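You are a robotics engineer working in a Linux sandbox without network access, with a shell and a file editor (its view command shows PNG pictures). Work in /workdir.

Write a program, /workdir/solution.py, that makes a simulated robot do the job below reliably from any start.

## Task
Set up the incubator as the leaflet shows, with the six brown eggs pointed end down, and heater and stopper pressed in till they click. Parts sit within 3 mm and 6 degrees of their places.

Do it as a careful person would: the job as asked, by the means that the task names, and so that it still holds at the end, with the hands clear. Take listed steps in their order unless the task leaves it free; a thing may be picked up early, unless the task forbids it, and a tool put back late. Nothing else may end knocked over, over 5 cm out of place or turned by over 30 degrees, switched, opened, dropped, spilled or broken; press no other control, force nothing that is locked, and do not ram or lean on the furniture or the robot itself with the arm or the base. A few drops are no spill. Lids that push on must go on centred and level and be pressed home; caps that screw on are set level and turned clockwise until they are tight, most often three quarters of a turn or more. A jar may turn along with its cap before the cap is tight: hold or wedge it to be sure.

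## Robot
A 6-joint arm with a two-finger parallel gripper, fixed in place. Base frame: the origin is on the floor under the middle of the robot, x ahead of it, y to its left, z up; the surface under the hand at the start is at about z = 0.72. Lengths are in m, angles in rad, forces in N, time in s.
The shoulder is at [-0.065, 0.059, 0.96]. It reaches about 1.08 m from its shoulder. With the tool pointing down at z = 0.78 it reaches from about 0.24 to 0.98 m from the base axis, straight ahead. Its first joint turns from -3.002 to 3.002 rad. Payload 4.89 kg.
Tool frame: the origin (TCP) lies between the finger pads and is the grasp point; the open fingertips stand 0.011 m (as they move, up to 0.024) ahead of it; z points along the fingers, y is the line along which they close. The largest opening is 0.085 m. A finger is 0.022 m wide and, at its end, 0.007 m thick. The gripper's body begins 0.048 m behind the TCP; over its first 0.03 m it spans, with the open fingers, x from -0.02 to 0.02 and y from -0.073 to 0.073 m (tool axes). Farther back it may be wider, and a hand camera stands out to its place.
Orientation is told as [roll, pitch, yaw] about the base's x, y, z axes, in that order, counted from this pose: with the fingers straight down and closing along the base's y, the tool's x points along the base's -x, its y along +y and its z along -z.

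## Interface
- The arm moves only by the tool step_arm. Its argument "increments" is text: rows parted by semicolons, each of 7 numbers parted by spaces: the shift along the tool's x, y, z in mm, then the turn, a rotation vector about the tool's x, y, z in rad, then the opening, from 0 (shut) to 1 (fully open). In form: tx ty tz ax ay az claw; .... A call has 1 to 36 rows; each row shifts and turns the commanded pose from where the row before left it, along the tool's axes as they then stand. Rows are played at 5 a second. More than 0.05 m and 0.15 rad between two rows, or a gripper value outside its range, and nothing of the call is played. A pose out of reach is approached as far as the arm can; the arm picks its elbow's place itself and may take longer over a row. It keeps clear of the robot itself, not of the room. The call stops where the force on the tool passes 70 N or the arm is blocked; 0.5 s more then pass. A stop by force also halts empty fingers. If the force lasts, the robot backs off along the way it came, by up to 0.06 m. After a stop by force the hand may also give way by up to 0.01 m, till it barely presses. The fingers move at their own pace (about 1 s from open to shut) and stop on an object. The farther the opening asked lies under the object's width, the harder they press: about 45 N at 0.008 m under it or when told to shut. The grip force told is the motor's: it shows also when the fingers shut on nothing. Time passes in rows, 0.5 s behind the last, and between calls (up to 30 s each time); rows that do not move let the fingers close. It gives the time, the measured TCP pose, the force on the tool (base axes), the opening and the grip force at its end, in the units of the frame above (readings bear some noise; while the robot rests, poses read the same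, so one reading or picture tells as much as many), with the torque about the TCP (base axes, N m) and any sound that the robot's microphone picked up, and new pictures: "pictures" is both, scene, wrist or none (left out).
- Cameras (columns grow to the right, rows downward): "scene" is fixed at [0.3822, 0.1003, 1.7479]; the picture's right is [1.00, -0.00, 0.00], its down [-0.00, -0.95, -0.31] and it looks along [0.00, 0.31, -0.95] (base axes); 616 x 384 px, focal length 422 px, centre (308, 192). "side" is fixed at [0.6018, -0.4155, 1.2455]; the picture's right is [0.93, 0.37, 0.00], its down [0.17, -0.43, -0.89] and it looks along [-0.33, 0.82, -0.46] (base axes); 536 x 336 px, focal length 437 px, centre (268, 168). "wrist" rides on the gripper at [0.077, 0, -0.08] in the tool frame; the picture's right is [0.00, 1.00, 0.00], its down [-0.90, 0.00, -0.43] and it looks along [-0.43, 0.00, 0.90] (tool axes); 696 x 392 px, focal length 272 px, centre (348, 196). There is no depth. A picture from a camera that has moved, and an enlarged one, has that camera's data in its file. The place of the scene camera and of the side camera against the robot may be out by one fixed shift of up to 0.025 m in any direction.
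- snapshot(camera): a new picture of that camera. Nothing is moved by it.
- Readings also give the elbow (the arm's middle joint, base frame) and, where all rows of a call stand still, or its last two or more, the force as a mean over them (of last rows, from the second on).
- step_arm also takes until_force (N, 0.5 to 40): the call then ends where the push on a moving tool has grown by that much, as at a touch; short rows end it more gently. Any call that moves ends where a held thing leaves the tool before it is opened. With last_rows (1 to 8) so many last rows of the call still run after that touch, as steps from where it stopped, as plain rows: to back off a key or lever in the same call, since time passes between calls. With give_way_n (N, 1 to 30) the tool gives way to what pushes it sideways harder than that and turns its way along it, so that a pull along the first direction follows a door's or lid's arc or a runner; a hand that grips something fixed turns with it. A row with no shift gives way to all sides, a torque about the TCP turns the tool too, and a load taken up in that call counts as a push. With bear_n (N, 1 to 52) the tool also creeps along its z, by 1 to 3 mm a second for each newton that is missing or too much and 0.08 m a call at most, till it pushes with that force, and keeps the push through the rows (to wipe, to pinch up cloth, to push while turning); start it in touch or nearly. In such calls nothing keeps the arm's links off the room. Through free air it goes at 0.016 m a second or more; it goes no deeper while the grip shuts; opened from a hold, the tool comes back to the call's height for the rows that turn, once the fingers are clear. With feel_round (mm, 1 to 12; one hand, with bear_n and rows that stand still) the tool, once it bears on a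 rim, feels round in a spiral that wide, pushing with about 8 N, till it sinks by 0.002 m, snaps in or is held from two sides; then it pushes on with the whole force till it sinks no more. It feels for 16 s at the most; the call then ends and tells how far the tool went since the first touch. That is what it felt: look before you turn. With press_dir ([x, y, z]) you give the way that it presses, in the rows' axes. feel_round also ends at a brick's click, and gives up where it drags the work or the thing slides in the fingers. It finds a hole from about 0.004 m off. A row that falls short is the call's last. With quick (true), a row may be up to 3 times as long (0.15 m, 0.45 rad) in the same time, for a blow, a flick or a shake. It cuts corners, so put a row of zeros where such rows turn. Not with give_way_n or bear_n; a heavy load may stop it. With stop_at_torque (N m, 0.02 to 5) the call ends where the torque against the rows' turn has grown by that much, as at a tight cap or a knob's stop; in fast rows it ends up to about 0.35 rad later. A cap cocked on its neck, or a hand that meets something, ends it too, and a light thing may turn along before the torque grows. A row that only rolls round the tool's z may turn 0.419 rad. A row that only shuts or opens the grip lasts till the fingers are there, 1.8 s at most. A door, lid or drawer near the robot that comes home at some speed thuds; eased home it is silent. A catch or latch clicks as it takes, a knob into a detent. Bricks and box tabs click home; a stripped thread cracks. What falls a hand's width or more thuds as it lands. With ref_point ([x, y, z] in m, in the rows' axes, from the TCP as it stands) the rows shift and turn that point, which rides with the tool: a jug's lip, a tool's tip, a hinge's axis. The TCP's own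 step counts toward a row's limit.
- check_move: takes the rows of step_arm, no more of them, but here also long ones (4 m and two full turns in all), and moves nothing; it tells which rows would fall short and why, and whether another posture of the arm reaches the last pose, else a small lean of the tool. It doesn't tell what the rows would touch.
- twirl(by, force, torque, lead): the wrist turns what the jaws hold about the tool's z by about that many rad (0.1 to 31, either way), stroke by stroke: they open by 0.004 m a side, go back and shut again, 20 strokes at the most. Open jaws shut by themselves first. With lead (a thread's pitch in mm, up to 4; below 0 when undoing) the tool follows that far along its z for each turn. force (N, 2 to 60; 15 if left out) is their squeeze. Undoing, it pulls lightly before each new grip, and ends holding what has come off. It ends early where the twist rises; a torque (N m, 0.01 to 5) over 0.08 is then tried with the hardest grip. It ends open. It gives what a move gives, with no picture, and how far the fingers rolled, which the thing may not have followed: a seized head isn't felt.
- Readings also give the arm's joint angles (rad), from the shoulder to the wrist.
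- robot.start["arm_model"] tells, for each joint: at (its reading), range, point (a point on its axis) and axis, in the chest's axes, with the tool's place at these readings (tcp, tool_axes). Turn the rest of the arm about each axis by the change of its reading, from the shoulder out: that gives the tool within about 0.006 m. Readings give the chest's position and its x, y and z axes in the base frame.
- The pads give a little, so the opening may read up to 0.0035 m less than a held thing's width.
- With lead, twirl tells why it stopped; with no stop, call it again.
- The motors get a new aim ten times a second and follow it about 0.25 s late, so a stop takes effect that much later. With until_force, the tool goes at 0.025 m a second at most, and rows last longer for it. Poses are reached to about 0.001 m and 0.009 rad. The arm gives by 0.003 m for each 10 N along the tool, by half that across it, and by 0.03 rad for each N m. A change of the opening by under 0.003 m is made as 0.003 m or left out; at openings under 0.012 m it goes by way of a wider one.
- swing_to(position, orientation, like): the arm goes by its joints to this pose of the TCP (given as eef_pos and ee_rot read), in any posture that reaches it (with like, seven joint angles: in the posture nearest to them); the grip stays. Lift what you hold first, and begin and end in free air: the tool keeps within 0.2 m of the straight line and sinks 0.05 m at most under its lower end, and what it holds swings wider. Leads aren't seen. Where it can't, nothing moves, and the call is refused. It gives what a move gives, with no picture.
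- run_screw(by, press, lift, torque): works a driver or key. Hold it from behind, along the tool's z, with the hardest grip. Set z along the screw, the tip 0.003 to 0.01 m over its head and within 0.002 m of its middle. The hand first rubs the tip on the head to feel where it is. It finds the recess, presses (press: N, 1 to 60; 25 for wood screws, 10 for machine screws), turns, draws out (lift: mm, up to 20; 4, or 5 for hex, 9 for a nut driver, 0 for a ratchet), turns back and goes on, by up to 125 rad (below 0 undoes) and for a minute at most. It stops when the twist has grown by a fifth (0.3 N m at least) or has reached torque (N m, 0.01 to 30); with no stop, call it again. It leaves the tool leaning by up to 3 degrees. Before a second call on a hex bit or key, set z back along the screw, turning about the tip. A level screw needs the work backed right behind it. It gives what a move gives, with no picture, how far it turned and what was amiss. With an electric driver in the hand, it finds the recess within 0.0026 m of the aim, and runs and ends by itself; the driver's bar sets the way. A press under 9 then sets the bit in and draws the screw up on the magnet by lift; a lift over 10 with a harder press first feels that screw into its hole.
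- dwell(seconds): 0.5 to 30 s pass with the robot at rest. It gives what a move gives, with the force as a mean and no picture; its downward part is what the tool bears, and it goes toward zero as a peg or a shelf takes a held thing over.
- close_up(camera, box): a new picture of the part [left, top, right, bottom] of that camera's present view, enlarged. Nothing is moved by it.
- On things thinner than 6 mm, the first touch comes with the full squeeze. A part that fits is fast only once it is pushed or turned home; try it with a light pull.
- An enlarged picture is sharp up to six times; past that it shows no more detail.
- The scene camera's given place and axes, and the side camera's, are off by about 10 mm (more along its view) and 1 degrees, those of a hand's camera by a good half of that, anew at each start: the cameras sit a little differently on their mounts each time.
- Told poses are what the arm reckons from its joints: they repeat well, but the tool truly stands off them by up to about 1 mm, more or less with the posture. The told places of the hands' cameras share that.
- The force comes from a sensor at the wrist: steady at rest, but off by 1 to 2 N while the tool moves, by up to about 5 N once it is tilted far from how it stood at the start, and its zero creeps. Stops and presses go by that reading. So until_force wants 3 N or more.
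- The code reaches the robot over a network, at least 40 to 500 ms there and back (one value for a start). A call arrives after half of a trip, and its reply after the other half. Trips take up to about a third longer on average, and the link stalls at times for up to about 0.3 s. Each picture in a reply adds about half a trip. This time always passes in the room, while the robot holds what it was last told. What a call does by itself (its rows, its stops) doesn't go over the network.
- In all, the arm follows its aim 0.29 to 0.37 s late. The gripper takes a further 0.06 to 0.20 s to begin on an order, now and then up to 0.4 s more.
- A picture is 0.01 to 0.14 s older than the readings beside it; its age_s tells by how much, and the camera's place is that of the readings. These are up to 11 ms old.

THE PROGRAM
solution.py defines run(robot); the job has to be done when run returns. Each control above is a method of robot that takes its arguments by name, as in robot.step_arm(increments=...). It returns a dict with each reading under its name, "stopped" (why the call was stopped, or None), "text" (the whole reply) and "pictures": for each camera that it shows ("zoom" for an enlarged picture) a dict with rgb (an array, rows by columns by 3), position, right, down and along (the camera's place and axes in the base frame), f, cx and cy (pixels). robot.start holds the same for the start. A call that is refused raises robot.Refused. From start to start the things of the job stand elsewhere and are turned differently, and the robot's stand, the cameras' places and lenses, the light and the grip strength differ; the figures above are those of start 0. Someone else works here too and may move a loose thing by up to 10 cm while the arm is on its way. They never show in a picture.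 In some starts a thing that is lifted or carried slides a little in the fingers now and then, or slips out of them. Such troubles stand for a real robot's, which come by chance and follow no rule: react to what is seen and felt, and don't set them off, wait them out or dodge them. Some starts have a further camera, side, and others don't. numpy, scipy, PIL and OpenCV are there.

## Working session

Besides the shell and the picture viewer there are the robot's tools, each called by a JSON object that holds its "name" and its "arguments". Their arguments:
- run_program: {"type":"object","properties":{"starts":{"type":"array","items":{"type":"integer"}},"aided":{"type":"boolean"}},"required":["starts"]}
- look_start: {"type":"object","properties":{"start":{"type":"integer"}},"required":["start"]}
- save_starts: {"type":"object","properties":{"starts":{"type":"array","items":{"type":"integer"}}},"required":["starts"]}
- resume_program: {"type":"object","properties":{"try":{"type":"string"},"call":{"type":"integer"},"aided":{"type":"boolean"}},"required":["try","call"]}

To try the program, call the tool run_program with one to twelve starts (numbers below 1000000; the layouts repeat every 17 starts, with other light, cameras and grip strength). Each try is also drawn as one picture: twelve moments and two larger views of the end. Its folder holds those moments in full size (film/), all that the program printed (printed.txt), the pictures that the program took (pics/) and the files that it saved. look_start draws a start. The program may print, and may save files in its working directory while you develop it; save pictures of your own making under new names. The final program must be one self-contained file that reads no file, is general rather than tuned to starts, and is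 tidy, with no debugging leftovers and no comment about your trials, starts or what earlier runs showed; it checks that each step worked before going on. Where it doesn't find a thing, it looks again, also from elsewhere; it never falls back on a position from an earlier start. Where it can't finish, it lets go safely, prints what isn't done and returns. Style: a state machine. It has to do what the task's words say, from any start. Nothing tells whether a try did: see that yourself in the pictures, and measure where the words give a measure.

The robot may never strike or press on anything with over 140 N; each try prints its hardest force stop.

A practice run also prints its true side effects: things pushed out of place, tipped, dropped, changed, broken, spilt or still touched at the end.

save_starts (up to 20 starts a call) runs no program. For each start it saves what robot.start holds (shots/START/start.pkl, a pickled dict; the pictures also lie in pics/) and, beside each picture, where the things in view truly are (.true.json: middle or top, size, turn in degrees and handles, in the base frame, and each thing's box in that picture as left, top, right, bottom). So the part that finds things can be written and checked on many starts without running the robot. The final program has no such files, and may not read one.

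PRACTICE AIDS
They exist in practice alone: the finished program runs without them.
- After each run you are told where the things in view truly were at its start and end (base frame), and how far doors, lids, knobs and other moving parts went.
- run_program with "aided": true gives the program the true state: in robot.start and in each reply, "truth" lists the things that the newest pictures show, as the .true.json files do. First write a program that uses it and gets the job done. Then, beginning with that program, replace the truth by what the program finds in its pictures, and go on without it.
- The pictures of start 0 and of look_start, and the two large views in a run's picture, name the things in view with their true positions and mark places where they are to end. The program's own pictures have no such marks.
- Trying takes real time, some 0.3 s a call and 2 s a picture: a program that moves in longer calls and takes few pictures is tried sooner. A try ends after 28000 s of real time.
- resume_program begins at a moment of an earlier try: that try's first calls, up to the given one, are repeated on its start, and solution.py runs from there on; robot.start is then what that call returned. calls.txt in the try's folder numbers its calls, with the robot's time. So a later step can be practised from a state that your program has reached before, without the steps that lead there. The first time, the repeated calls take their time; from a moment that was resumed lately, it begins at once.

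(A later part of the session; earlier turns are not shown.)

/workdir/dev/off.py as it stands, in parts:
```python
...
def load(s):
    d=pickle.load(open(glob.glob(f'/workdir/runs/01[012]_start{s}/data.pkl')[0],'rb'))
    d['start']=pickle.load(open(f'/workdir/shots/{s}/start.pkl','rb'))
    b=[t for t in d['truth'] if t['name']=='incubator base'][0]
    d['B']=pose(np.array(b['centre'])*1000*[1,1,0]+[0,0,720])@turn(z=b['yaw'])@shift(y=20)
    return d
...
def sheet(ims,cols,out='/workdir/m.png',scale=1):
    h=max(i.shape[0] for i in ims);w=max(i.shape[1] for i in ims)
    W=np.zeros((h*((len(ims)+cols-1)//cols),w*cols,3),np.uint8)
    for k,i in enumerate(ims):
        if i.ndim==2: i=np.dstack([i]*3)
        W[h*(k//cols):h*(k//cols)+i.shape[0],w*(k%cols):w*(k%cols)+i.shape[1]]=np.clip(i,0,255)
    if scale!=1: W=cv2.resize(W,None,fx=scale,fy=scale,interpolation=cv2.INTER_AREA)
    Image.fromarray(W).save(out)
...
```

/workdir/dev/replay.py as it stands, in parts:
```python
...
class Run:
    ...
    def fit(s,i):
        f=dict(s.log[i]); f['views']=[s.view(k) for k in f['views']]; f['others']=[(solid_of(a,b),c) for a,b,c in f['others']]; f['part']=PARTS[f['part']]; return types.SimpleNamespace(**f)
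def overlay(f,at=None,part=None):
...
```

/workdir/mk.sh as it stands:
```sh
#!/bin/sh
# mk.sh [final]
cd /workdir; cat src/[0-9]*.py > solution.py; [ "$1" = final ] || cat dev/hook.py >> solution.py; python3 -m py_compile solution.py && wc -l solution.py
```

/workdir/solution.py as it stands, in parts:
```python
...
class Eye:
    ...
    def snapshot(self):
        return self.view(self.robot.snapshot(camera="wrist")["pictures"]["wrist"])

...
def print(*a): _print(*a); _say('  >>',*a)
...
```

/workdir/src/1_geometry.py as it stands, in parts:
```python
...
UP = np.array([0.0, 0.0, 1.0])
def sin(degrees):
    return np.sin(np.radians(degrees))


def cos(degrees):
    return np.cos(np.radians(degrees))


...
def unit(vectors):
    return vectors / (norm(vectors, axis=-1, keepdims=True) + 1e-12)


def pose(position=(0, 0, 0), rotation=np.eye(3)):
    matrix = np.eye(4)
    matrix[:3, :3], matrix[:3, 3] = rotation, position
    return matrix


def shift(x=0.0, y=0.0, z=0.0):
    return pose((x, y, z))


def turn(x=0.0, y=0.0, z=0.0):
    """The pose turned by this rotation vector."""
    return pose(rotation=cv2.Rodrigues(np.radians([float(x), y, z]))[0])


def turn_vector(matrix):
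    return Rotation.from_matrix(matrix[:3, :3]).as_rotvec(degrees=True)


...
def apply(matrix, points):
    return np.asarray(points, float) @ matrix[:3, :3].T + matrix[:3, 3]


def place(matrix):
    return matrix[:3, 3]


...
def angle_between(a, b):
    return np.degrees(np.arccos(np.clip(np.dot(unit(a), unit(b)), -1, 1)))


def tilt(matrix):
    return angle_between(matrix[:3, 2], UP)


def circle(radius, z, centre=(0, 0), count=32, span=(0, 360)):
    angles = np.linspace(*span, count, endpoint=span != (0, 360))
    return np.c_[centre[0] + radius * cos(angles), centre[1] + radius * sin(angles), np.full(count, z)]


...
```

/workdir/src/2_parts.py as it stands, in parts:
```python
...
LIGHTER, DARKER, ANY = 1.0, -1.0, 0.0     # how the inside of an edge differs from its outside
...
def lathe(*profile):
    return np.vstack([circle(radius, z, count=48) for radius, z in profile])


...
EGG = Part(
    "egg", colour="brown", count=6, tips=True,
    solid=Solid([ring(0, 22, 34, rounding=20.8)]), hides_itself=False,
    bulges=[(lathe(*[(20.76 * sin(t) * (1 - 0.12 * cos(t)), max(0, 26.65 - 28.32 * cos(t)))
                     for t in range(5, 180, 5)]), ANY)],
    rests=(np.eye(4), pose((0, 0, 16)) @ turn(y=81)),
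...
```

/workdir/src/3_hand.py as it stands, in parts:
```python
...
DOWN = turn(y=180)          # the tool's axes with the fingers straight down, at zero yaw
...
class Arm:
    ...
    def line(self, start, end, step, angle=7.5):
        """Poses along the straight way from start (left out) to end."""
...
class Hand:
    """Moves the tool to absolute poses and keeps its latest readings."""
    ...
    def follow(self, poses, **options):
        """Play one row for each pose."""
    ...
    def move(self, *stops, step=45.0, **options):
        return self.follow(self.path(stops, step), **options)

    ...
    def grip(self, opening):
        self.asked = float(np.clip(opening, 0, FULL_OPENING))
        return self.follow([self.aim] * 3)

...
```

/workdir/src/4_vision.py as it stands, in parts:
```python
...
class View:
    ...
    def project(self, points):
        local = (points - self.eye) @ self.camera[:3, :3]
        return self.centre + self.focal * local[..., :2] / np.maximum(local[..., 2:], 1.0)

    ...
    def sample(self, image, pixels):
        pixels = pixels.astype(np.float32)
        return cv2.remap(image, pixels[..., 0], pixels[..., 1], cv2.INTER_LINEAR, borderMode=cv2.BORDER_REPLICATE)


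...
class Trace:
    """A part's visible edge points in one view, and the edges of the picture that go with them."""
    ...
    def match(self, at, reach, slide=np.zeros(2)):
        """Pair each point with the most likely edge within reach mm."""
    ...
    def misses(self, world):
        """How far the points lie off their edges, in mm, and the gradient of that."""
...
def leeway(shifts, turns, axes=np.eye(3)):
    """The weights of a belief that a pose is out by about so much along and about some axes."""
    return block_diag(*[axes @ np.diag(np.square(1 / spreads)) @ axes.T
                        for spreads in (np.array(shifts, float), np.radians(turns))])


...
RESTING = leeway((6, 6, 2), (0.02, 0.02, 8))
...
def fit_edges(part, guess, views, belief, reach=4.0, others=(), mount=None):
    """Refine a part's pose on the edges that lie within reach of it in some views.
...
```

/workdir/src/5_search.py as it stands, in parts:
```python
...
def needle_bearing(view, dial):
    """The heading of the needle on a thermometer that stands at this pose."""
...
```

{"name": "resume_program", "arguments": {"try": "020_start24", "call": 38, "aided": true}}

```text
start 24: the program ran to its end; ended at 204 s after 113 calls; force stops 0; side effects: hatch pot1 is still touched; picture: runs/022_start24/film.png
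truly, at the start (base frame, m): incubator base middle [0.415, 0.483, 0.744], turned -45.0 degrees; blue water pot middle [0.268, 0.376, 0.73], turned 42.0 degrees; blue water pot middle [0.336, 0.34, 0.73], turned 48.0 degrees; stem thermometer middle [0.108, 0.499, 0.737], turned 123.0 degrees; brown egg middle [0.438, 0.291, 0.755], turned -45.0 degrees; brown egg middle [0.484, 0.337, 0.755], turned -45.0 degrees; clear dome middle [0.32, 0.722, 0.77], turned -53.0 degrees; brown egg middle [0.531, 0.291, 0.755], turned -45.0 degrees; brown egg middle [0.46, 0.169, 0.747], turned -159.0 degrees; white egg carrier middle [0.655, 0.382, 0.74], turned -25.0 degrees; brown egg middle [0.615, 0.183, 0.747], turned 33.0 degrees; black drive shaft middle [0.29, 0.53, 0.761], turned -46.0 degrees; brown egg middle [0.484, 0.244, 0.755], turned -45.0 degrees; yellow heater middle [0.2, 0.617, 0.742], turned -160.0 degrees; blue filler stopper middle [0.142, 0.546, 0.731], turned -109.0 degrees; wooden egg stand middle [0.508, 0.267, 0.732], turned -45.0 degrees
truly, at the end (base frame, m): incubator base middle [0.415, 0.483, 0.744], turned -45.0 degrees; blue water pot middle [0.466, 0.465, 0.753], turned -45.0 degrees; blue water pot middle [0.336, 0.34, 0.73], turned 48.0 degrees; stem thermometer middle [0.108, 0.499, 0.737], turned 123.0 degrees; brown egg middle [0.438, 0.291, 0.755], turned -45.0 degrees; brown egg middle [0.484, 0.337, 0.755], turned -45.0 degrees; clear dome middle [0.32, 0.722, 0.77], turned -53.0 degrees; brown egg middle [0.531, 0.291, 0.755], turned -45.0 degrees; brown egg middle [0.46, 0.169, 0.747], turned -159.0 degrees; white egg carrier middle [0.655, 0.382, 0.74], turned -25.0 degrees; brown egg middle [0.615, 0.183, 0.747], turned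 33.0 degrees; black drive shaft middle [0.29, 0.53, 0.761], turned -46.0 degrees; brown egg middle [0.484, 0.244, 0.755], turned -45.0 degrees; yellow heater middle [0.2, 0.617, 0.742], turned -160.0 degrees; blue filler stopper middle [0.142, 0.546, 0.731], turned -109.0 degrees; wooden egg stand middle [0.508, 0.267, 0.732], turned -45.0 degrees
```

```bash
cd /workdir && cat runs/022_start24/x.txt; ./mk.sh
```

```text
[ -0.09  -0.22 -44.75]
-3 -1 above [-1.41 -3.54] end [ -1.34  -3.32 773.2 ] TOUCHED [0.4 0.  0.4]
-3 0 above [-2.05 -2.76] end [ -2.05  -2.47 773.1 ] TOUCHED [ 0.1  0.3 -0.1]
-3 1 above [-3.25 -2.4 ] end [ -3.54  -2.26 773.  ] TOUCHED [-0.1 -0.3  0. ]
-2 -2 above [ 0.14 -3.11] end [  0.35  -3.04 773.  ] TOUCHED [ 0.  -0.1  0.3]
-2 -1 above [-0.71 -3.82] end [ -1.27  -2.97 773.1 ] TOUCHED [ 0.1  0.2 -0.2]
-2 0 above [-1.34 -3.04] end [ -1.2   -2.62 773.  ] TOUCHED [ 0.2  0.1 -0.2]
-2 1 above [-2.97 -1.27] end [ -2.76  -1.2  772.9 ] TOUCHED [0.  0.3 0.1]
-2 2 above [-2.9  -1.06] end [ -2.76  -1.2  773.1 ] TOUCHED [ 0.2 -0.2 -0.2]
-1 -3 above [ 0.57 -3.11] end [  0.71  -3.25 772.8 ] TOUCHED [0.2 0.4 0. ]
-1 -2 above [ 0.71 -3.25] end [  0.71  -2.69 773.  ] TOUCHED [-0.1 -0.2  0. ]
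-1 -1 above [ 0.07 -2.19] end [ -0.    -2.12 773.  ] TOUCHED [0.3 0.  0.2]
-1 0 above [-0.64 -1.48] end [ -0.42  -1.13 773.  ] TOUCHED [ 0.3 -0.1  0.3]
-1 1 above [-2.19 -1.2 ] end [ -1.91  -1.06 772.8 ] TOUCHED [ 0.3  0.1 -0.2]
-1 2 above [-1.77  0.35] end [ -1.84   0.42 772.9 ] TOUCHED [ 0.5  0.3 -0.1]
-1 3 above [-3.18  0.21] end [ -2.97   0.42 772.9 ] TOUCHED [-0.3  0.   0. ]
0 -3 above [ 1.63 -2.9 ] end [  1.84  -2.97 772.9 ] TOUCHED [0.3 0.1 0. ]
0 -2 above [ 1.13 -2.12] end [  1.41  -1.98 772.9 ] TOUCHED [-0.2  0.1  0.3]
0 -1 above [ 0.71 -1.27] end [  0.57  -1.27 772.8 ] TOUCHED [ 0.1 -0.1  0.2]
0 0 above [-0.21 -0.49] end [ -0.14  -0.28 768.6 ] ARRIVED [-0.1 -0.1 -0.2]
0 1 above [-0.07 -0.35] end [ -1.06   0.49 772.9 ] TOUCHED [ 0.3  0.  -0.1]
0 2 above [-0.78  0.21] end [ -1.48   0.07 772.7 ] TOUCHED [ 0.3 -0.3 -0.3]
0 3 above [-2.9   1.48] end [ -2.9    1.77 773.  ] TOUCHED [ 0.2 -0.2  0.1]
1 -3 above [ 3.54 -2.55] end [  3.61  -2.33 772.7 ] TOUCHED [-0.5  0.2 -0.4]
1 -2 above [ 1.41 -1.56] end [  1.56  -1.13 772.8 ] TOUCHED [-0.4  0.1 -0.1]
1 -1 above [ 1.34 -1.2 ] end [  1.48  -1.34 772.9 ] TOUCHED [ 0.   0.1 -0.4]
1 0 above [-0.    0.28] end [ -0.07   0.78 772.9 ] TOUCHED [ 0.  -0.4  0.1]
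1 1 above [-0.21  0.49] end [ -0.     0.42 772.9 ] TOUCHED [-0.3  0.1  0.4]
1 2 above [-0.78  1.48] end [ -0.78   1.34 772.7 ] TOUCHED [ 0.1 -0.3  0.3]
1 3 above [-1.48  2.19] end [ -1.48   2.19 772.8 ] TOUCHED [ 0.1 -0.5  0.1]
2 -2 above [ 2.12 -0.42] end [  2.55  -0.71 772.8 ] TOUCHED [-0.3 -0.3 -0.1]
2 -1 above [ 1.7  -0.14] end [  1.77  -0.07 772.8 ] TOUCHED [-0.5  0.1 -0.6]
2 0 above [1.27 0.85] end [  1.27   1.27 772.8 ] TOUCHED [-0.6 -0.7  0. ]
2 1 above [1.34 1.2 ] end [  1.41   1.13 772.7 ] TOUCHED [-0.4  0.2 -0.3]
2 2 above [-0.85  1.84] end [ -0.92   1.91 772.7 ] TOUCHED [ 0.  -0.2 -0.5]
3 -1 above [2.62 0.92] end [  2.47   1.2  772.6 ] TOUCHED [-0.8  0.  -0.3]
3 0 above [2.62 1.2 ] end [  2.47   1.06 772.6 ] TOUCHED [-0.7 -0.8 -0.4]
3 1 above [1.41 2.69] end [  1.34   2.76 772.7 ] TOUCHED [-0.5  0.   0.1]
1806 solution.py
```

```bash
cd /workdir && cat src/1_geometry.py src/2_parts.py src/3_hand.py > solution.py && cat >> solution.py <<'EOF'

np.set_printoptions(precision=2,suppress=True,linewidth=200)
def run(robot):
    import pickle
    h=Hand(robot); h._trim_aim=lambda:None; L=[]
    print(robot.start['eef_pos'],robot.start['ee_rot'],robot.start['chest position'])
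    A=pose((450,420,900))@turn(z=20)@DOWN
    def rep(tag): L.append((tag,h.aim.copy(),h.pose.copy()))
    h.move(A); rep('0')
    for x in list(np.arange(.1,3.05,.1))+list(np.arange(2.9,-1,-.1)):
        h.follow([shift(x,x)@A]); rep('x')
    rng=np.random.default_rng(0)
    for k in range(80):
        h.follow([pose(rng.uniform(-2,2,3))@A]); rep('rand')
    for k in range(60):
        h.follow([pose(rng.uniform(-2,2,3))@A@turn(*rng.uniform(-1,1,3))]); rep('rot')
    for k in range(10):
        h.follow([h.aim]*5); rep('still')
    pickle.dump(L,open('x.pkl','wb'))
EOF
```

```text
(no output)
```

{"name": "resume_program", "arguments": {"try": "021_start24", "call": 0, "aided": true}}

```text
refused: call: 1 to 57 in that try
```

```bash
cd /workdir && ./mk.sh; cat > t.py <<'EOF'
exec(open('dev/off.py').read())
L=pickle.load(open('runs/023_start24/x.pkl','rb')); A=L[0][1]
import matplotlib
EOF
cat > t.py <<'EOF'
exec(open('dev/off.py').read())
L=pickle.load(open('runs/023_start24/x.pkl','rb')); A=L[0][1]
im=np.full((700,1200,3),255,np.uint8)
for n,tag in enumerate(('x','rand','rot')):
  for k in range(3):
    c=np.array([place(a)[k]-place(A)[k] for t,a,p in L if t==tag]); m=np.array([place(p)[k]-place(A)[k] for t,a,p in L if t==tag])
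    if tag=='rot':
        c=np.array([turn_vector(a@inv(A))[k] for t,a,p in L if t==tag])*2; m=np.array([turn_vector(p@inv(A))[k] for t,a,p in L if t==tag])*2
    o=np.array([200+400*k,115+230*n])
    for g in range(-3,4):
        cv2.line(im,tuple(o+[50*g,-105]),tuple(o+[50*g,105]),(200,200,200)); cv2.line(im,tuple(o+[-150,35*g]),tuple(o+[150,35*g]),(200,200,200))
    for i in range(len(c)):
        cv2.circle(im,tuple(int(v) for v in o+[50*c[i],-35*m[i]]),2,(255,0,0) if i and c[i]>c[i-1] else (0,0,255),-1)
sheet([im],1)
EOF
python3 t.py
```

```text
1806 solution.pyTraceback (most recent call last):
  File "/workdir/t.py", line 2, in <module>
    L=pickle.load(open('runs/023_start24/x.pkl','rb')); A=L[0][1]
                  ~~~~^^^^^^^^^^^^^^^^^^^^^^^^^^^^^^^
FileNotFoundError: [Errno 2] No such file or directory: 'runs/023_start24/x.pkl'
```

View /workdir/m.png

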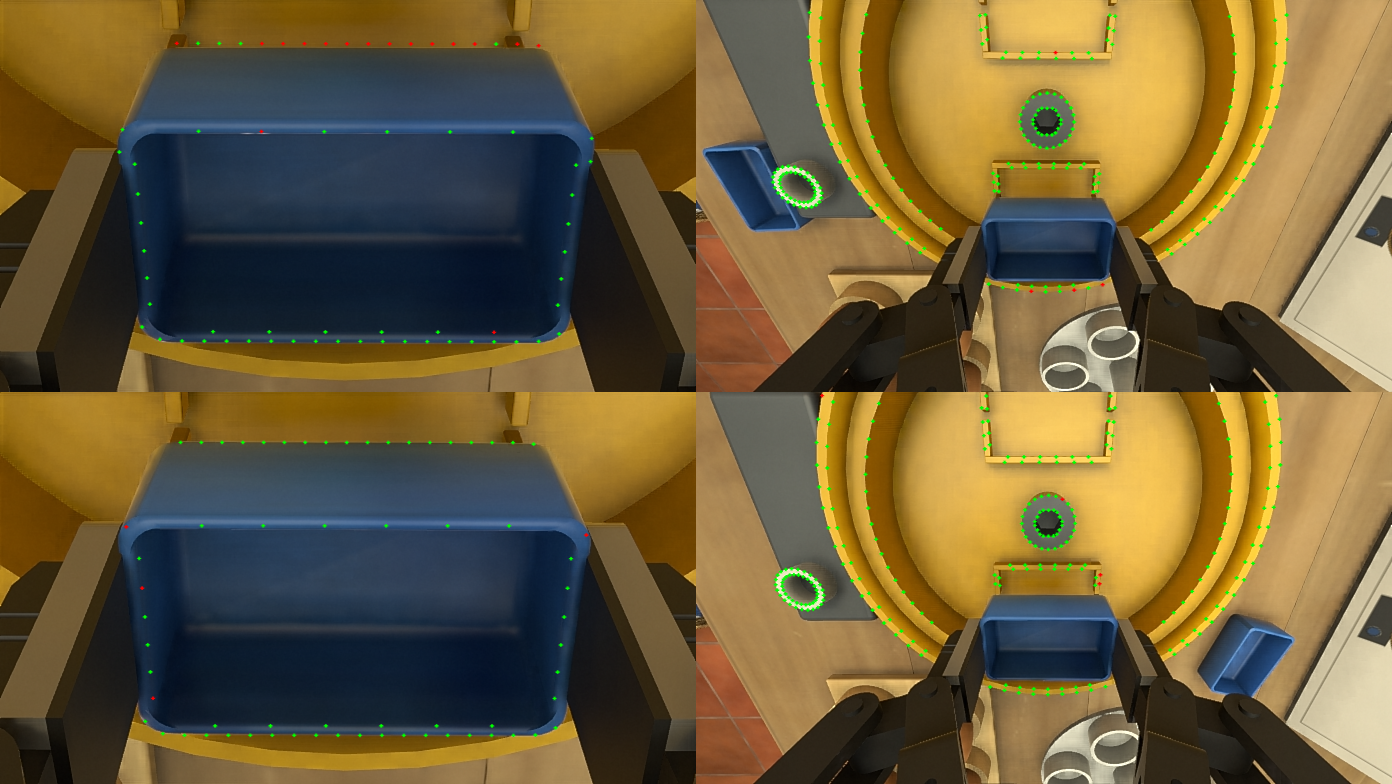

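```bash
cd /workdir && cat > dev/x5.py <<'EOF'

np.set_printoptions(precision=2,suppress=True,linewidth=200)
def run(robot):
    import pickle
    h=Hand(robot); h._trim_aim=lambda:None; L=[]
    print(robot.start['eef_pos'],robot.start['ee_rot'],robot.start['chest position'])
    A=pose((450,420,900))@turn(z=20)@DOWN
    def rep(tag): L.append((tag,h.aim.copy(),h.pose.copy()))
    h.move(A); rep('0')
    for x in list(np.arange(.1,3.05,.1))+list(np.arange(2.9,-1,-.1)):
        h.follow([shift(x,x)@A]); rep('x')
    rng=np.random.default_rng(0)
    for k in range(80):
        h.follow([pose(rng.uniform(-2,2,3))@A]); rep('rand')
    for k in range(60):
        h.follow([pose(rng.uniform(-2,2,3))@A@turn(*rng.uniform(-1,1,3))]); rep('rot')
    for k in range(10):
        h.follow([h.aim]*5); rep('still')
    pickle.dump(L,open('x.pkl','wb'))
EOF
cat src/1_geometry.py src/2_parts.py src/3_hand.py dev/x5.py > solution.py
```

```text
(no output)
```

{"name": "run_program", "arguments": {"starts": [24], "aided": true}}

```text
start 24: the program ran to its end; ended at 208 s after 220 calls; force stops 0; side effects: none; picture: runs/023_start24/film.png
truly, at the start (base frame, m): incubator base middle [0.415, 0.483, 0.744], turned -45.0 degrees; blue water pot middle [0.268, 0.376, 0.73], turned 42.0 degrees; blue water pot middle [0.336, 0.34, 0.73], turned 48.0 degrees; stem thermometer middle [0.108, 0.499, 0.737], turned 123.0 degrees; brown egg middle [0.438, 0.291, 0.755], turned -45.0 degrees; brown egg middle [0.484, 0.337, 0.755], turned -45.0 degrees; clear dome middle [0.32, 0.722, 0.77], turned -53.0 degrees; brown egg middle [0.531, 0.291, 0.755], turned -45.0 degrees; brown egg middle [0.46, 0.169, 0.747], turned -159.0 degrees; white egg carrier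 middle [0.655, 0.382, 0.74], turned -25.0 degrees; brown egg middle [0.615, 0.183, 0.747], turned 33.0 degrees; black drive shaft middle [0.29, 0.53, 0.761], turned -46.0 degrees; brown egg middle [0.484, 0.244, 0.755], turned -45.0 degrees; yellow heater middle [0.2, 0.617, 0.742], turned -160.0 degrees; blue filler stopper middle [0.142, 0.546, 0.731], turned -109.0 degrees; wooden egg stand middle [0.508, 0.267, 0.732], turned -45.0 degrees
truly, at the end (base frame, m): incubator base middle [0.415, 0.483, 0.744], turned -45.0 degrees; blue water pot middle [0.268, 0.376, 0.73], turned 42.0 degrees; blue water pot middle [0.336, 0.34, 0.73], turned 48.0 degrees; stem thermometer middle [0.108, 0.499, 0.737], turned 123.0 degrees; brown egg middle [0.438, 0.291, 0.755], turned -45.0 degrees; brown egg middle [0.484, 0.337, 0.755], turned -45.0 degrees; clear dome middle [0.32, 0.722, 0.77], turned -53.0 degrees; brown egg middle [0.531, 0.291, 0.755], turned -45.0 degrees; brown egg middle [0.46, 0.169, 0.747], turned -159.0 degrees; white egg carrier middle [0.655, 0.382, 0.74], turned -25.0 degrees; brown egg middle [0.615, 0.183, 0.747], turned 33.0 degrees; black drive shaft middle [0.29, 0.53, 0.761], turned -46.0 degrees; brown egg middle [0.484, 0.244, 0.755], turned -45.0 degrees; yellow heater middle [0.2, 0.617, 0.742], turned -160.0 degrees; blue filler stopper middle [0.142, 0.546, 0.731], turned -109.0 degrees; wooden egg stand middle [0.508, 0.267, 0.732], turned -45.0 degrees
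[0.552, 0.0839, 0.9951] [0.0, 0.0, 0.0] [-0.0, 0.0001, 0.9598]
```

```bash
cd /workdir && ./mk.sh; sed -i "s#'runs/023_start24/x.pkl'#sorted(glob.glob('runs/*/x.pkl'))[-1]#" t.py; python3 t.py
```

```text
1806 solution.py
```

View /workdir/m.png

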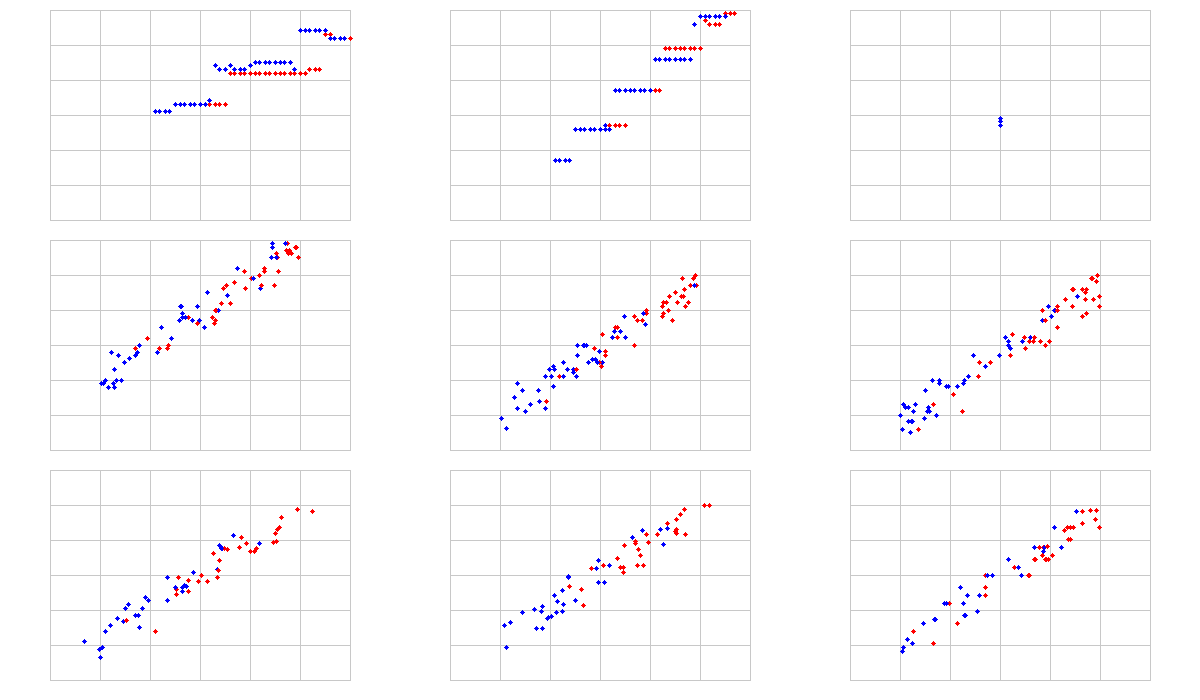

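```bash
cd /workdir && awk '/INSPECT.*thermometer/{n++} n>=1' runs/020_start25/log.txt | cut -c1-170 | head -8; awk '/INSPECT.*thermometer/{n++} n>=1' runs/020_start26/log.txt | cut -c1-170 | grep -v -E "CHOOSE|SURVEY" | head -32; awk '/INSPECT.*thermometer/{n++} n>=1' runs/020_start28/log.txt | cut -c1-170 | grep -v -E "CHOOSE|SURVEY" | head -12
```

```text
INSPECT call308 t460 thermometer w85.3/0 
   fit#246 thermometer sup 0.39 seen 0.82 at [329.95 430.52 733.12] moved [-0.96 -4.5   0.29] tilt 90.0 turned [ 0.   -0.   -1.76]
  >> the thermometer is not where it was
SURVEY call311 t464 thermometer w85.3/0 
CHOOSE call319 t476 thermometer w85.3/0 
INSPECT call319 t476 thermometer w85.3/0 
   fit#260 thermometer sup 0.41 seen 0.82 at [343.68 435.07 734.14] moved [ 1.33 -5.59 -2.61] tilt 90.0 turned [-0.   0.  -1.5]
  >> the thermometer is not where it was
INSPECT call325 t424 thermometer w84.8/0 
   fit#255 thermometer sup 0.96 seen 0.82 at [420.78 461.67 742.74] moved [-1.06  0.82  0.55] tilt 90.0 turned [0.   0.   0.36]
  >> found no way to take the thermometer
INSPECT call336 t459 thermometer w84.8/0 
   fit#272 thermometer sup 0.96 seen 0.82 at [420.89 461.52 743.02] moved [ 0.08  1.33 -0.12] tilt 90.0 turned [ 0.    0.   -1.65]
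  >> found no way to take the thermometer
INSPECT call347 t500 thermometer w84.8/0 
   fit#288 thermometer sup 0.96 seen 0.83 at [421.11 461.47 742.83] moved [-0.86  0.03  0.61] tilt 90.0 turned [0.   0.   0.51]
GRASP call350 t508 thermometer w84.8/0 lean90 o42 g34/8
   fit#289 thermometer sup 0.91 seen 0.85 at [421.2  461.65 742.69] moved [ 0.09  0.18 -0.14] tilt 90.0 turned [0.   0.   0.01]
   fit#290 thermometer sup 0.84 seen 0.88 at [421.32 461.82 742.58] moved [ 0.12  0.17 -0.11] tilt 90.0 turned [-0. -0. -0.]
   call354 t540 {'until_force': 5} pos [435.  435.9 757.6] F [0.5, -0.5, 0.3] w42.0/0 
   call359 t547 {} pos [435.7 436.6 785.2] F [0.2, -0.6, -0.2] w26.4/0 stopped in row 6: the held thing left the tool; the commanded pose is now the measured one
  >> grasp: a move ended early (lost)
RECOVER call359 t547 thermometer w26.4/0 
INSPECT call369 t561 thermometer w85.2/0 
   fit#308 thermometer sup 0.60 seen 0.84 at [415.32 467.87 750.18] moved [-1.14 -2.86  4.29] tilt 83.6 turned [-2.65 -6.38  3.41]
GRASP call372 t569 thermometer w85.2/0 lean80 o48 g34/8
   fit#309 thermometer sup 0.69 seen 0.82 at [415.77 465.95 739.4 ] moved [  0.45  -1.92 -10.78] tilt 78.3 turned [-15.73  -1.48  -0.24]
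   fit#310 thermometer sup 0.77 seen 0.80 at [416.78 466.4  737.98] moved [ 1.    0.45 -1.42] tilt 78.3 turned [-0.   -0.    0.12]
   call376 t594 {'until_force': 5} pos [434.8 445.  768.6] F [0.1, -1.3, 1.9] w48.4/0 stopped in row 16: F
  >> grasp: the fingers met something at the thermometer
RECOVER call376 t594 thermometer w48.4/0 
INSPECT call386 t608 thermometer w85.2/0 
   fit#327 thermometer sup 0.74 seen 0.78 at [417.82 466.65 733.43] moved [-4.48  9.15 -0.01] tilt 78.6 turned [ -4.46 -11.45   5.32]
  >> found no way to take the thermometer
INSPECT call397 t645 thermometer w85.2/0 
   fit#344 thermometer sup 0.72 seen 0.72 at [416.37 467.98 728.83] moved [-7.81  8.59 -5.27] tilt 90.0 turned [-0.   -0.    1.94]
  >> found no way to take the thermometer
INSPECT call408 t686 thermometer w85.2/0 
   fit#362 thermometer sup 0.55 seen 0.75 at [414.82 468.19 735.37] moved [-8.56  9.73  1.91] tilt 90.0 turned [0.   0.   2.27]
  >> the thermometer is not where it was
INSPECT call426 t610 thermometer w84.8/0 
   fit#317 thermometer sup 0.84 seen 0.82 at [269.79 346.08 736.34] moved [-0.6   0.44  2.19] tilt 90.0 turned [ 0.   -0.    0.71]
GRASP call429 t613 thermometer w84.8/0 lean40 o48 g34/8
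   fit#318 thermometer sup 0.90 seen 0.81 at [269.81 346.23 735.97] moved [ 0.02  0.15 -0.38] tilt 90.0 turned [-0.   -0.    0.11]
   fit#319 thermometer sup 0.95 seen 0.81 at [269.83 346.32 735.99] moved [0.02 0.09 0.02] tilt 90.0 turned [-0.    0.    0.07]
   call433 t622 {'until_force': 5} pos [271.3 394.3 752.4] F [1.4, -0.8, 2.0] w48.0/0 stopped in row 13: F
  >> grasp: the fingers met something at the thermometer
RECOVER call433 t622 thermometer w48.0/0 
INSPECT call443 t639 thermometer w84.8/0 
   fit#333 thermometer sup 0.84 seen 0.82 at [269.82 346.6  735.75] moved [0.32 2.57 3.23] tilt 90.0 turned [ 0.   -0.    0.67]
GRASP call446 t647 thermometer w84.8/0 lean60 o42 g34/8
   fit#334 thermometer sup 0.90 seen 0.82 at [269.74 346.57 736.27] moved [-0.08 -0.03  0.51] tilt 90.0 turned [ 0.   -0.    0.03]
```

```bash
cd /workdir && cat > t.py <<'EOF'
exec(open('dev/replay.py').read())
ims=[]
for name,ids in (('020_start25',[246]),('020_start26',[289,309]),('020_start28',[319])):
    r=Run(name)
    for i in ids: ims+=overlay(r.fit(i))
sheet(ims,3,scale=.7)
EOF
python3 t.py
```

```text
(no output)
```

View /workdir/m.png

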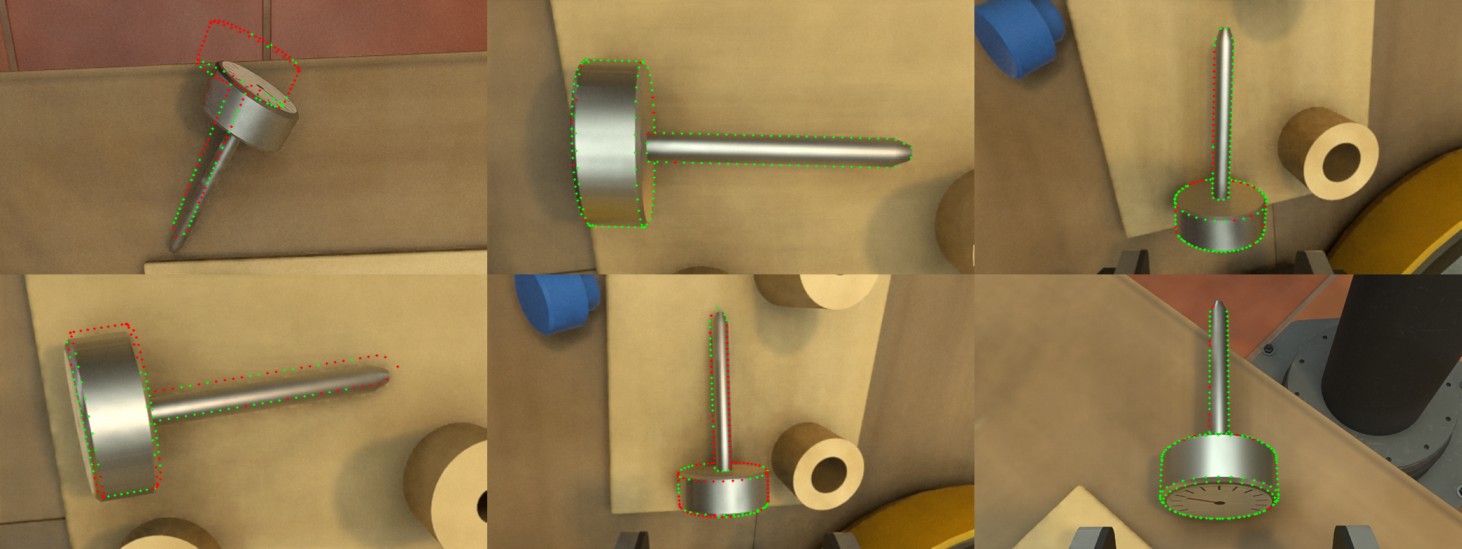

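```bash
cd /workdir && cat > dev/x6.py <<'EOF'

np.set_printoptions(precision=2,suppress=True,linewidth=200)
def run(robot):
    import pickle
    st=robot.start
    if 'arm_model' not in st: st.update({k:v for k,v in pickle.load(open('/workdir/shots/21/start.pkl','rb')).items() if k=='arm_model'})
    h=Hand(robot); h.asked=56
    h.grip(41.6-SQ); print(h.opening,h.squeeze)
    print(h.move(shift(z=30)@h.aim,step=5),h.opening,h.squeeze,place(h.pose))
    print(h.move(shift(z=60)@h.aim,step=10),h.opening,h.squeeze,h.sounds)
    robot.dwell(seconds=3); robot.snapshot(camera='scene')
EOF
(cat src/1_geometry.py src/2_parts.py src/3_hand.py dev/x6.py; echo SQ=7) > solution.py
```

```text
(no output)
```

{"name": "resume_program", "arguments": {"try": "020_start21", "call": 256, "aided": true}}

```text
start 21: the program ran to its end; ended at 393 s after 5 calls; force stops 0; side effects: hatch brown egg3 is still touched; picture: runs/024_start21/film.png
truly, at the start (base frame, m): incubator base middle [0.521, 0.448, 0.744], turned -45.0 degrees; blue water pot middle [0.348, 0.35, 0.73], turned 47.0 degrees; blue water pot middle [0.432, 0.302, 0.73], turned -50.0 degrees; stem thermometer middle [0.289, 0.503, 0.743], turned -143.0 degrees; brown egg middle [0.501, 0.182, 0.747], turned -70.0 degrees; brown egg middle [0.59, 0.302, 0.755], turned -45.0 degrees; clear dome middle [0.412, 0.655, 0.77], turned -45.0 degrees; brown egg middle [0.637, 0.255, 0.755], turned -45.0 degrees; brown egg middle [0.636, 0.091, 0.747], turned 49.0 degrees; white egg carrier middle [0.739, 0.357, 0.74], turned -45.0 degrees; brown egg middle [0.789, 0.226, 0.747], turned -159.0 degrees; black drive shaft middle [0.391, 0.48, 0.761], turned -45.0 degrees; brown egg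 middle [0.573, 0.128, 0.747], turned -158.0 degrees; yellow heater middle [0.255, 0.588, 0.742], turned 90.0 degrees; blue filler stopper middle [0.193, 0.511, 0.73], turned 24.0 degrees; wooden egg stand middle [0.614, 0.232, 0.732], turned -45.0 degrees
truly, at the end (base frame, m): incubator base middle [0.521, 0.448, 0.744], turned -45.0 degrees; blue water pot middle [0.57, 0.428, 0.742], turned -45.0 degrees; blue water pot middle [0.501, 0.495, 0.742], turned 135.0 degrees; stem thermometer middle [0.289, 0.503, 0.743], turned -143.0 degrees; brown egg middle [0.493, 0.504, 0.788], turned 0.0 degrees; brown egg middle [0.593, 0.478, 0.788], turned -13.0 degrees; clear dome middle [0.412, 0.655, 0.77], turned -45.0 degrees; brown egg middle [0.478, 0.447, 0.788], turned -34.0 degrees; brown egg middle [0.603, 0.07, 0.741], turned 112.0 degrees; white egg carrier middle [0.536, 0.462, 0.776], turned -45.0 degrees; brown egg middle [0.578, 0.419, 0.788], turned -98.0 degrees; black drive shaft middle [0.536, 0.462, 0.771], turned -45.0 degrees; brown egg middle [0.572, 0.128, 0.836], turned -157.0 degrees; yellow heater middle [0.255, 0.588, 0.742], turned 91.0 degrees; blue filler stopper middle [0.193, 0.511, 0.73], turned 24.0 degrees; wooden egg stand middle [0.614, 0.233, 0.732], turned -45.0 degrees
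40.099999999999994 31.0
Motion.ARRIVED 39.4 28.6 [573.6 127.5 789.8]
Motion.ARRIVED 39.4 28.7 []
```

```bash
cd /workdir && (cat src/1_geometry.py src/2_parts.py src/3_hand.py dev/x6.py; echo SQ=3.5) > solution.py
```

```text
(no output)
```

{"name": "resume_program", "arguments": {"try": "020_start21", "call": 256, "aided": true}}

```text
start 21: the program ran to its end; ended at 392 s after 5 calls; force stops 0; side effects: hatch brown egg3 is still touched; picture: runs/025_start21/film.png
truly, at the start (base frame, m): incubator base middle [0.521, 0.448, 0.744], turned -45.0 degrees; blue water pot middle [0.348, 0.35, 0.73], turned 47.0 degrees; blue water pot middle [0.432, 0.302, 0.73], turned -50.0 degrees; stem thermometer middle [0.289, 0.503, 0.743], turned -143.0 degrees; brown egg middle [0.501, 0.182, 0.747], turned -70.0 degrees; brown egg middle [0.59, 0.302, 0.755], turned -45.0 degrees; clear dome middle [0.412, 0.655, 0.77], turned -45.0 degrees; brown egg middle [0.637, 0.255, 0.755], turned -45.0 degrees; brown egg middle [0.636, 0.091, 0.747], turned 49.0 degrees; white egg carrier middle [0.739, 0.357, 0.74], turned -45.0 degrees; brown egg middle [0.789, 0.226, 0.747], turned -159.0 degrees; black drive shaft middle [0.391, 0.48, 0.761], turned -45.0 degrees; brown egg middle [0.573, 0.128, 0.747], turned -158.0 degrees; yellow heater middle [0.255, 0.588, 0.742], turned 90.0 degrees; blue filler stopper middle [0.193, 0.511, 0.73], turned 24.0 degrees; wooden egg stand middle [0.614, 0.232, 0.732], turned -45.0 degrees
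truly, at the end (base frame, m): incubator base middle [0.521, 0.448, 0.744], turned -45.0 degrees; stem thermometer middle [0.289, 0.503, 0.743], turned -143.0 degrees; brown egg middle [0.493, 0.504, 0.788], turned 0.0 degrees; brown egg middle [0.593, 0.478, 0.788], turned -13.0 degrees; clear dome middle [0.412, 0.655, 0.77], turned -45.0 degrees; brown egg middle [0.478, 0.447, 0.788], turned -34.0 degrees; brown egg middle [0.603, 0.07, 0.741], turned 112.0 degrees; white egg carrier middle [0.536, 0.462, 0.776], turned -45.0 degrees; brown egg middle [0.578, 0.419, 0.788], turned -98.0 degrees; brown egg middle [0.572, 0.128, 0.837], turned -158.0 degrees; yellow heater middle [0.255, 0.588, 0.742], turned 91.0 degrees; blue filler stopper middle [0.193, 0.511, 0.73], turned 24.0 degrees; wooden egg stand middle [0.614, 0.233, 0.732], turned -45.0 degrees
40.5 9.4
Motion.ARRIVED 40.5 9.0 [573.5 127.4 789.8]
Motion.ARRIVED 40.5 9.1 []
```

```bash
cd /workdir && cat > dev/x6.py <<'EOF'

np.set_printoptions(precision=2,suppress=True,linewidth=200)
def run(robot):
    import pickle
    st=robot.start
    if 'arm_model' not in st: st.update({k:v for k,v in pickle.load(open('/workdir/shots/21/start.pkl','rb')).items() if k=='arm_model'})
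    h=Hand(robot); h.asked=56; A=h.aim.copy()
    def egg():
        r=robot.snapshot(camera='wrist')
        e=[t for t in r['truth'] if 'egg' in t['name'] and 'brown' in t['name'] and norm(np.array(t['centre'][:2])-(.573,.128))<.16 and t['centre'][2]<.75]
        print([(t['centre'],t['tilt']) for t in e]); return min(e,key=lambda t:norm(np.array(t['centre'][:2])-place(A)[:2]/1000))
    for H in (5,12,20,28,28,40):
        h.grip(38); h.move(shift(z=H)@h.aim,step=5); h.grip(56); h.move(shift(z=70)@h.aim); robot.dwell(seconds=2); print(H,end=' '); e=egg()
        if e['tilt']>10: break
        A[:2,3]=1000*np.array(e['centre'][:2]); h.move(shift(z=60)@A); h.move(A,step=5)
EOF
cat src/1_geometry.py src/2_parts.py src/3_hand.py dev/x6.py > solution.py
```

```text
(no output)
```

{"name": "resume_program", "arguments": {"try": "020_start21", "call": 256, "aided": true}}

```text
start 21: the program crashed; ended at 432 s after 30 calls; force stops 0; side effects: hatch brown egg3 on the floor; hatch brown egg5 on the floor; picture: runs/026_start21/film.png
truly, at the start (base frame, m): incubator base middle [0.521, 0.448, 0.744], turned -45.0 degrees; blue water pot middle [0.348, 0.35, 0.73], turned 47.0 degrees; blue water pot middle [0.432, 0.302, 0.73], turned -50.0 degrees; stem thermometer middle [0.289, 0.503, 0.743], turned -143.0 degrees; brown egg middle [0.501, 0.182, 0.747], turned -70.0 degrees; brown egg middle [0.59, 0.302, 0.755], turned -45.0 degrees; clear dome middle [0.412, 0.655, 0.77], turned -45.0 degrees; brown egg middle [0.637, 0.255, 0.755], turned -45.0 degrees; brown egg middle [0.636, 0.091, 0.747], turned 49.0 degrees; white egg carrier middle [0.739, 0.357, 0.74], turned -45.0 degrees; brown egg middle [0.789, 0.226, 0.747],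 turned -159.0 degrees; black drive shaft middle [0.391, 0.48, 0.761], turned -45.0 degrees; brown egg middle [0.573, 0.128, 0.747], turned -158.0 degrees; yellow heater middle [0.255, 0.588, 0.742], turned 90.0 degrees; blue filler stopper middle [0.193, 0.511, 0.73], turned 24.0 degrees; wooden egg stand middle [0.614, 0.232, 0.732], turned -45.0 degrees
truly, at the end (base frame, m): incubator base middle [0.521, 0.448, 0.744], turned -45.0 degrees; stem thermometer middle [0.289, 0.503, 0.743], turned -143.0 degrees; brown egg middle [0.493, 0.504, 0.788], turned 0.0 degrees; brown egg middle [0.593, 0.478, 0.788], turned -13.0 degrees; clear dome middle [0.412, 0.655, 0.77], turned -45.0 degrees; brown egg middle [0.478, 0.447, 0.788], turned -34.0 degrees; brown egg middle [0.939, -0.179, 0.02], turned -130.0 degrees; white egg carrier middle [0.536, 0.462, 0.776], turned -45.0 degrees; brown egg middle [0.578, 0.419, 0.788], turned -98.0 degrees; brown egg middle [0.992, -0.15, 0.02], turned -100.0 degrees; yellow heater middle [0.255, 0.588, 0.742], turned 91.0 degrees; blue filler stopper middle [0.193, 0.511, 0.73], turned 24.0 degrees; wooden egg stand middle [0.614, 0.233, 0.732], turned -45.0 degrees
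5 [([0.603, 0.07, 0.741], 104), ([0.572, 0.127, 0.747], 0)]
12 [([0.603, 0.07, 0.741], 104), ([0.572, 0.127, 0.747], 0)]
20 [([0.603, 0.07, 0.741], 104), ([0.572, 0.128, 0.747], 0)]
28 []
Traceback (most recent call last):
  File "solution.py", line 571, in run
    h.grip(38); h.move(shift(z=H)@h.aim,step=5); h.grip(56); h.move(shift(z=70)@h.aim); robot.dwell(seconds=2); print(H,end=' '); e=egg()
                                                                                                                                    ~~~^^
  File "solution.py", line 569, in egg
    print([(t['centre'],t['tilt']) for t in e]); return min(e,key=lambda t:norm(np.array(t['centre'][:2])-place(A)[:2]/1000))
                                                        ~~~^^^^^^^^^^^^^^^^^^^^^^^^^^^^^^^^^^^^^^^^^^^^^^^^^^^^^^^^^^^^^^^^^^
ValueError: min() iterable argument is empty
```

```bash
cd /workdir && ./mk.sh; cat > t.py <<'EOF'
exec(open('dev/replay.py').read())
import copy
from scipy.optimize import least_squares
data=[]
for name in ('020_start19','020_start23','020_start24','020_start25','020_start26','020_start28','019_start1'):
    r=Run(name); L=r.log
    for i,f in enumerate(L):
        if f['part']=='egg' and f['state']=='grasp' and len(f['views'])==2 and tilt(f['at'])<1 and f['support']>.95:
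            j=next((j for j in range(i,min(i+4,len(L))) if L[j]['state']=='load'),None)
            F=r.fit(i); data.append((name,F,r.fit(j) if j else None))
print(len(data))
def egg(b,k,z0,a):
    p=copy.copy(EGG); p.bulges=[(lathe(*[(b*sin(t)*(1-k*cos(t)),max(0,z0-a*cos(t))) for t in range(5,180,5)]),ANY)]; return p
def bins(part,kind):
    Z=[];M=[]
    for name,F,H in data:
        if kind<2: v=F.views[kind]; at=F.at; o=F.others
        elif H is None: continue
        else: v=H.views[0]; at=H.at; o=()
        t=Trace(part,at,v,o); t.match(at,1.); m,_=t.misses(apply(at,t.points)); ok=t.weights>.5
        Z+=list(t.points[ok,2]); M+=list(m[ok])
    Z,M=np.array(Z),np.array(M)
    print(kind,[(z,round(float(np.median(M[abs(Z-z)<2])),2)) for z in range(2,56,4) if (abs(Z-z)<2).sum()>15])
for k in range(3): bins(EGG,k)
T=[]
for name,F,H in data:
    f=fit_edges(EGG,F.at,F.views,leeway((6,6,3),(15,15,15)),2,F.others)
    d=unit((F.views[1].eye-place(F.at))*(1,1,0)); T.append((np.degrees(f.at[:3,2]@d),np.degrees(f.at[:3,2]@np.cross(UP,d))))
T=np.array(T); print(T.mean(0),T.std(0),abs(T).max(0))
EOF
python3 t.py
```

```text
1806 solution.py
42
0 [(30, 0.01), (34, -0.03), (38, 0.15)]
1 [(14, 0.06), (18, 0.12), (22, -0.04), (26, -0.09), (30, 0.0), (34, -0.04), (38, 0.11), (42, 0.03), (46, -0.02)]
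2 [(10, -0.14), (14, -0.2), (18, -0.25), (22, -0.3), (26, -0.28), (30, -0.19), (38, 0.04), (42, -0.11), (46, -0.01), (50, 0.22)]
[-0.93 -0.21] [0.76 0.36] [2.36 1.4 ]
```

```bash
cd /workdir && cat > t.py <<'EOF'
exec(open('dev/replay.py').read())
from collections import defaultdict
R=defaultdict(list)
for name in ('020_start19','020_start23','020_start24','020_start25','020_start26','020_start28','019_start1','019_start0'):
    r=Run(name); L=r.log
    for i,f in enumerate(L):
        if f['state'] in('grasp','verify') and len(f['views'])==2 and f['support']>.7 and f['leeway'] is None:
            F=r.fit(i); g=fit_edges(F.part,F.at,F.views,leeway((6,6,3),(10,10,10)),2,F.others); h=fit_edges(F.part,F.at,F.views,RESTING,2,F.others)
            R[f['part'],f['state']].append((angle_between(g.at[:3,2],F.at[:3,2]),g.support-h.support,name[4:],i))
for k,v in sorted(R.items()):
    a=np.array([x[:2] for x in v]); print(k,len(v),'median',np.median(a,0),[(round(x[0],1),round(x[1],2),x[2],x[3]) for x in sorted(v)[::-1][:4]])
EOF
python3 t.py | sed 's/np.float64//g'
```

```text
('dome', 'grasp') 9 median [ 0.05 -0.  ] [((0.2), (-0.0), 'start28', 251), ((0.1), (0.01), 'start19', 254), ((0.1), (-0.01), 'start26', 229), ((0.1), (0.0), 'start23', 219)]
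('dome', 'verify') 8 median [0.05 0.  ] [((0.1), (-0.01), 'start1', 233), ((0.1), (0.01), 'start0', 346), ((0.1), (0.02), 'start25', 227), ((0.1), (0.0), 'start26', 236)]
('drive shaft', 'grasp') 8 median [0.54 0.02] [((1.8), (0.05), 'start28', 155), ((1.0), (0.06), 'start26', 133), ((0.9), (0.07), 'start23', 123), ((0.9), (0.02), 'start19', 128)]
('drive shaft', 'verify') 8 median [0.55 0.01] [((0.9), (0.02), 'start28', 162), ((0.7), (0.01), 'start23', 130), ((0.7), (0.02), 'start25', 131), ((0.6), (0.02), 'start24', 165)]
('egg', 'grasp') 52 median [1. 0.] [((2.7), (0.02), 'start19', 189), ((2.2), (0.03), 'start1', 148), ((2.1), (0.0), 'start19', 228), ((2.0), (0.0), 'start0', 192)]
('egg', 'verify') 48 median [1.08 0.  ] [((4.4), (0.08), 'start19', 200), ((2.7), (0.02), 'start0', 315), ((2.6), (0.01), 'start24', 200), ((2.5), (0.01), 'start25', 218)]
('egg carrier', 'grasp') 8 median [0.06 0.  ] [((0.2), (0.0), 'start28', 164), ((0.1), (0.0), 'start19', 137), ((0.1), (0.0), 'start1', 139), ((0.1), (0.0), 'start26', 142)]
('egg carrier', 'verify') 8 median [0.06 0.  ] [((0.1), (0.01), 'start26', 149), ((0.1), (-0.0), 'start19', 144), ((0.1), (0.0), 'start28', 171), ((0.1), (-0.0), 'start0', 147)]
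('heater', 'grasp') 9 median [0.07 0.  ] [((0.4), (0.0), 'start28', 260), ((0.1), (0.0), 'start1', 235), ((0.1), (-0.0), 'start28', 300), ((0.1), (0.0), 'start24', 263)]
('heater', 'verify') 16 median [0.08 0.  ] [((0.1), (0.0), 'start23', 239), ((0.1), (0.0), 'start0', 364), ((0.1), (0.0), 'start28', 316), ((0.1), (-0.0), 'start28', 311)]
('stopper', 'grasp') 6 median [0.32 0.  ] [((0.9), (-0.01), 'start24', 310), ((0.4), (0.01), 'start28', 352), ((0.4), (0.0), 'start19', 299), ((0.3), (0.0), 'start23', 269)]
('stopper', 'verify') 12 median [0.22 0.  ] [((0.5), (0.01), 'start23', 276), ((0.3), (-0.0), 'start1', 291), ((0.3), (-0.01), 'start28', 359), ((0.2), (0.0), 'start28', 362)]
('thermometer', 'grasp') 10 median [0.09 0.  ] [((0.3), (-0.0), 'start0', 366), ((0.2), (0.0), 'start19', 282), ((0.2), (-0.01), 'start23', 246), ((0.1), (0.02), 'start1', 253)]
('thermometer', 'verify') 15 median [0.41 0.  ] [((1.6), (0.03), 'start24', 297), ((1.3), (-0.02), 'start1', 269), ((1.2), (-0.02), 'start23', 262), ((0.9), (0.03), 'start24', 292)]
('water pot', 'grasp') 18 median [0.75 0.  ] [((1.9), (0.0), 'start24', 149), ((1.5), (0.01), 'start24', 108), ((1.5), (0.02), 'start1', 112), ((1.5), (0.02), 'start19', 119)]
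('water pot', 'verify') 16 median [0.53 0.01] [((1.6), (0.07), 'start24', 147), ((1.2), (0.02), 'start0', 129), ((1.0), (0.01), 'start24', 156), ((1.0), (0.05), 'start19', 126)]
```

```bash
cd /workdir && cat > t.py <<'EOF'
exec(open('dev/replay.py').read())
ims=[];D=[]
for name,true in (('020_start19',-46),('020_start23',-52),('020_start24',-49),('020_start28',-45),('019_start1',-43),('019_start0',-43)):
    r=Run(name); L=r.log
    ids=[i for i,f in enumerate(L) if f['state']=='verify' and f['part']=='thermometer']
    F=r.fit(ids[-1]); v=F.views[-1]
    print(name,true,[round(needle_bearing(r.fit(i).views[-1],r.fit(i).at)-158,1) for i in ids])
    g=np.stack(np.meshgrid(np.arange(-18,18,.1),-np.arange(-18,18,.1),[0]),-1)[:,:,0]
    im=v.sample(v.rgb,v.project(apply(pose(apply(F.at,72*UP))@turn(z=true),g))); ims.append(im)
sheet(ims,3,scale=.9)
EOF
python3 t.py | sed 's/np.float64//g'
```

```text
020_start19 -46 [(-45.9)]
020_start23 -52 [(-242.6), (-33.8), (-47.0)]
020_start24 -49 [(-228.8), (-39.4), (-44.8)]
020_start28 -45 [(-242.8), (-43.9)]
019_start1 -43 [(-255.4), (-38.2), (-54.8), (-43.6)]
019_start0 -43 [(-72.8), (-44.1)]
```

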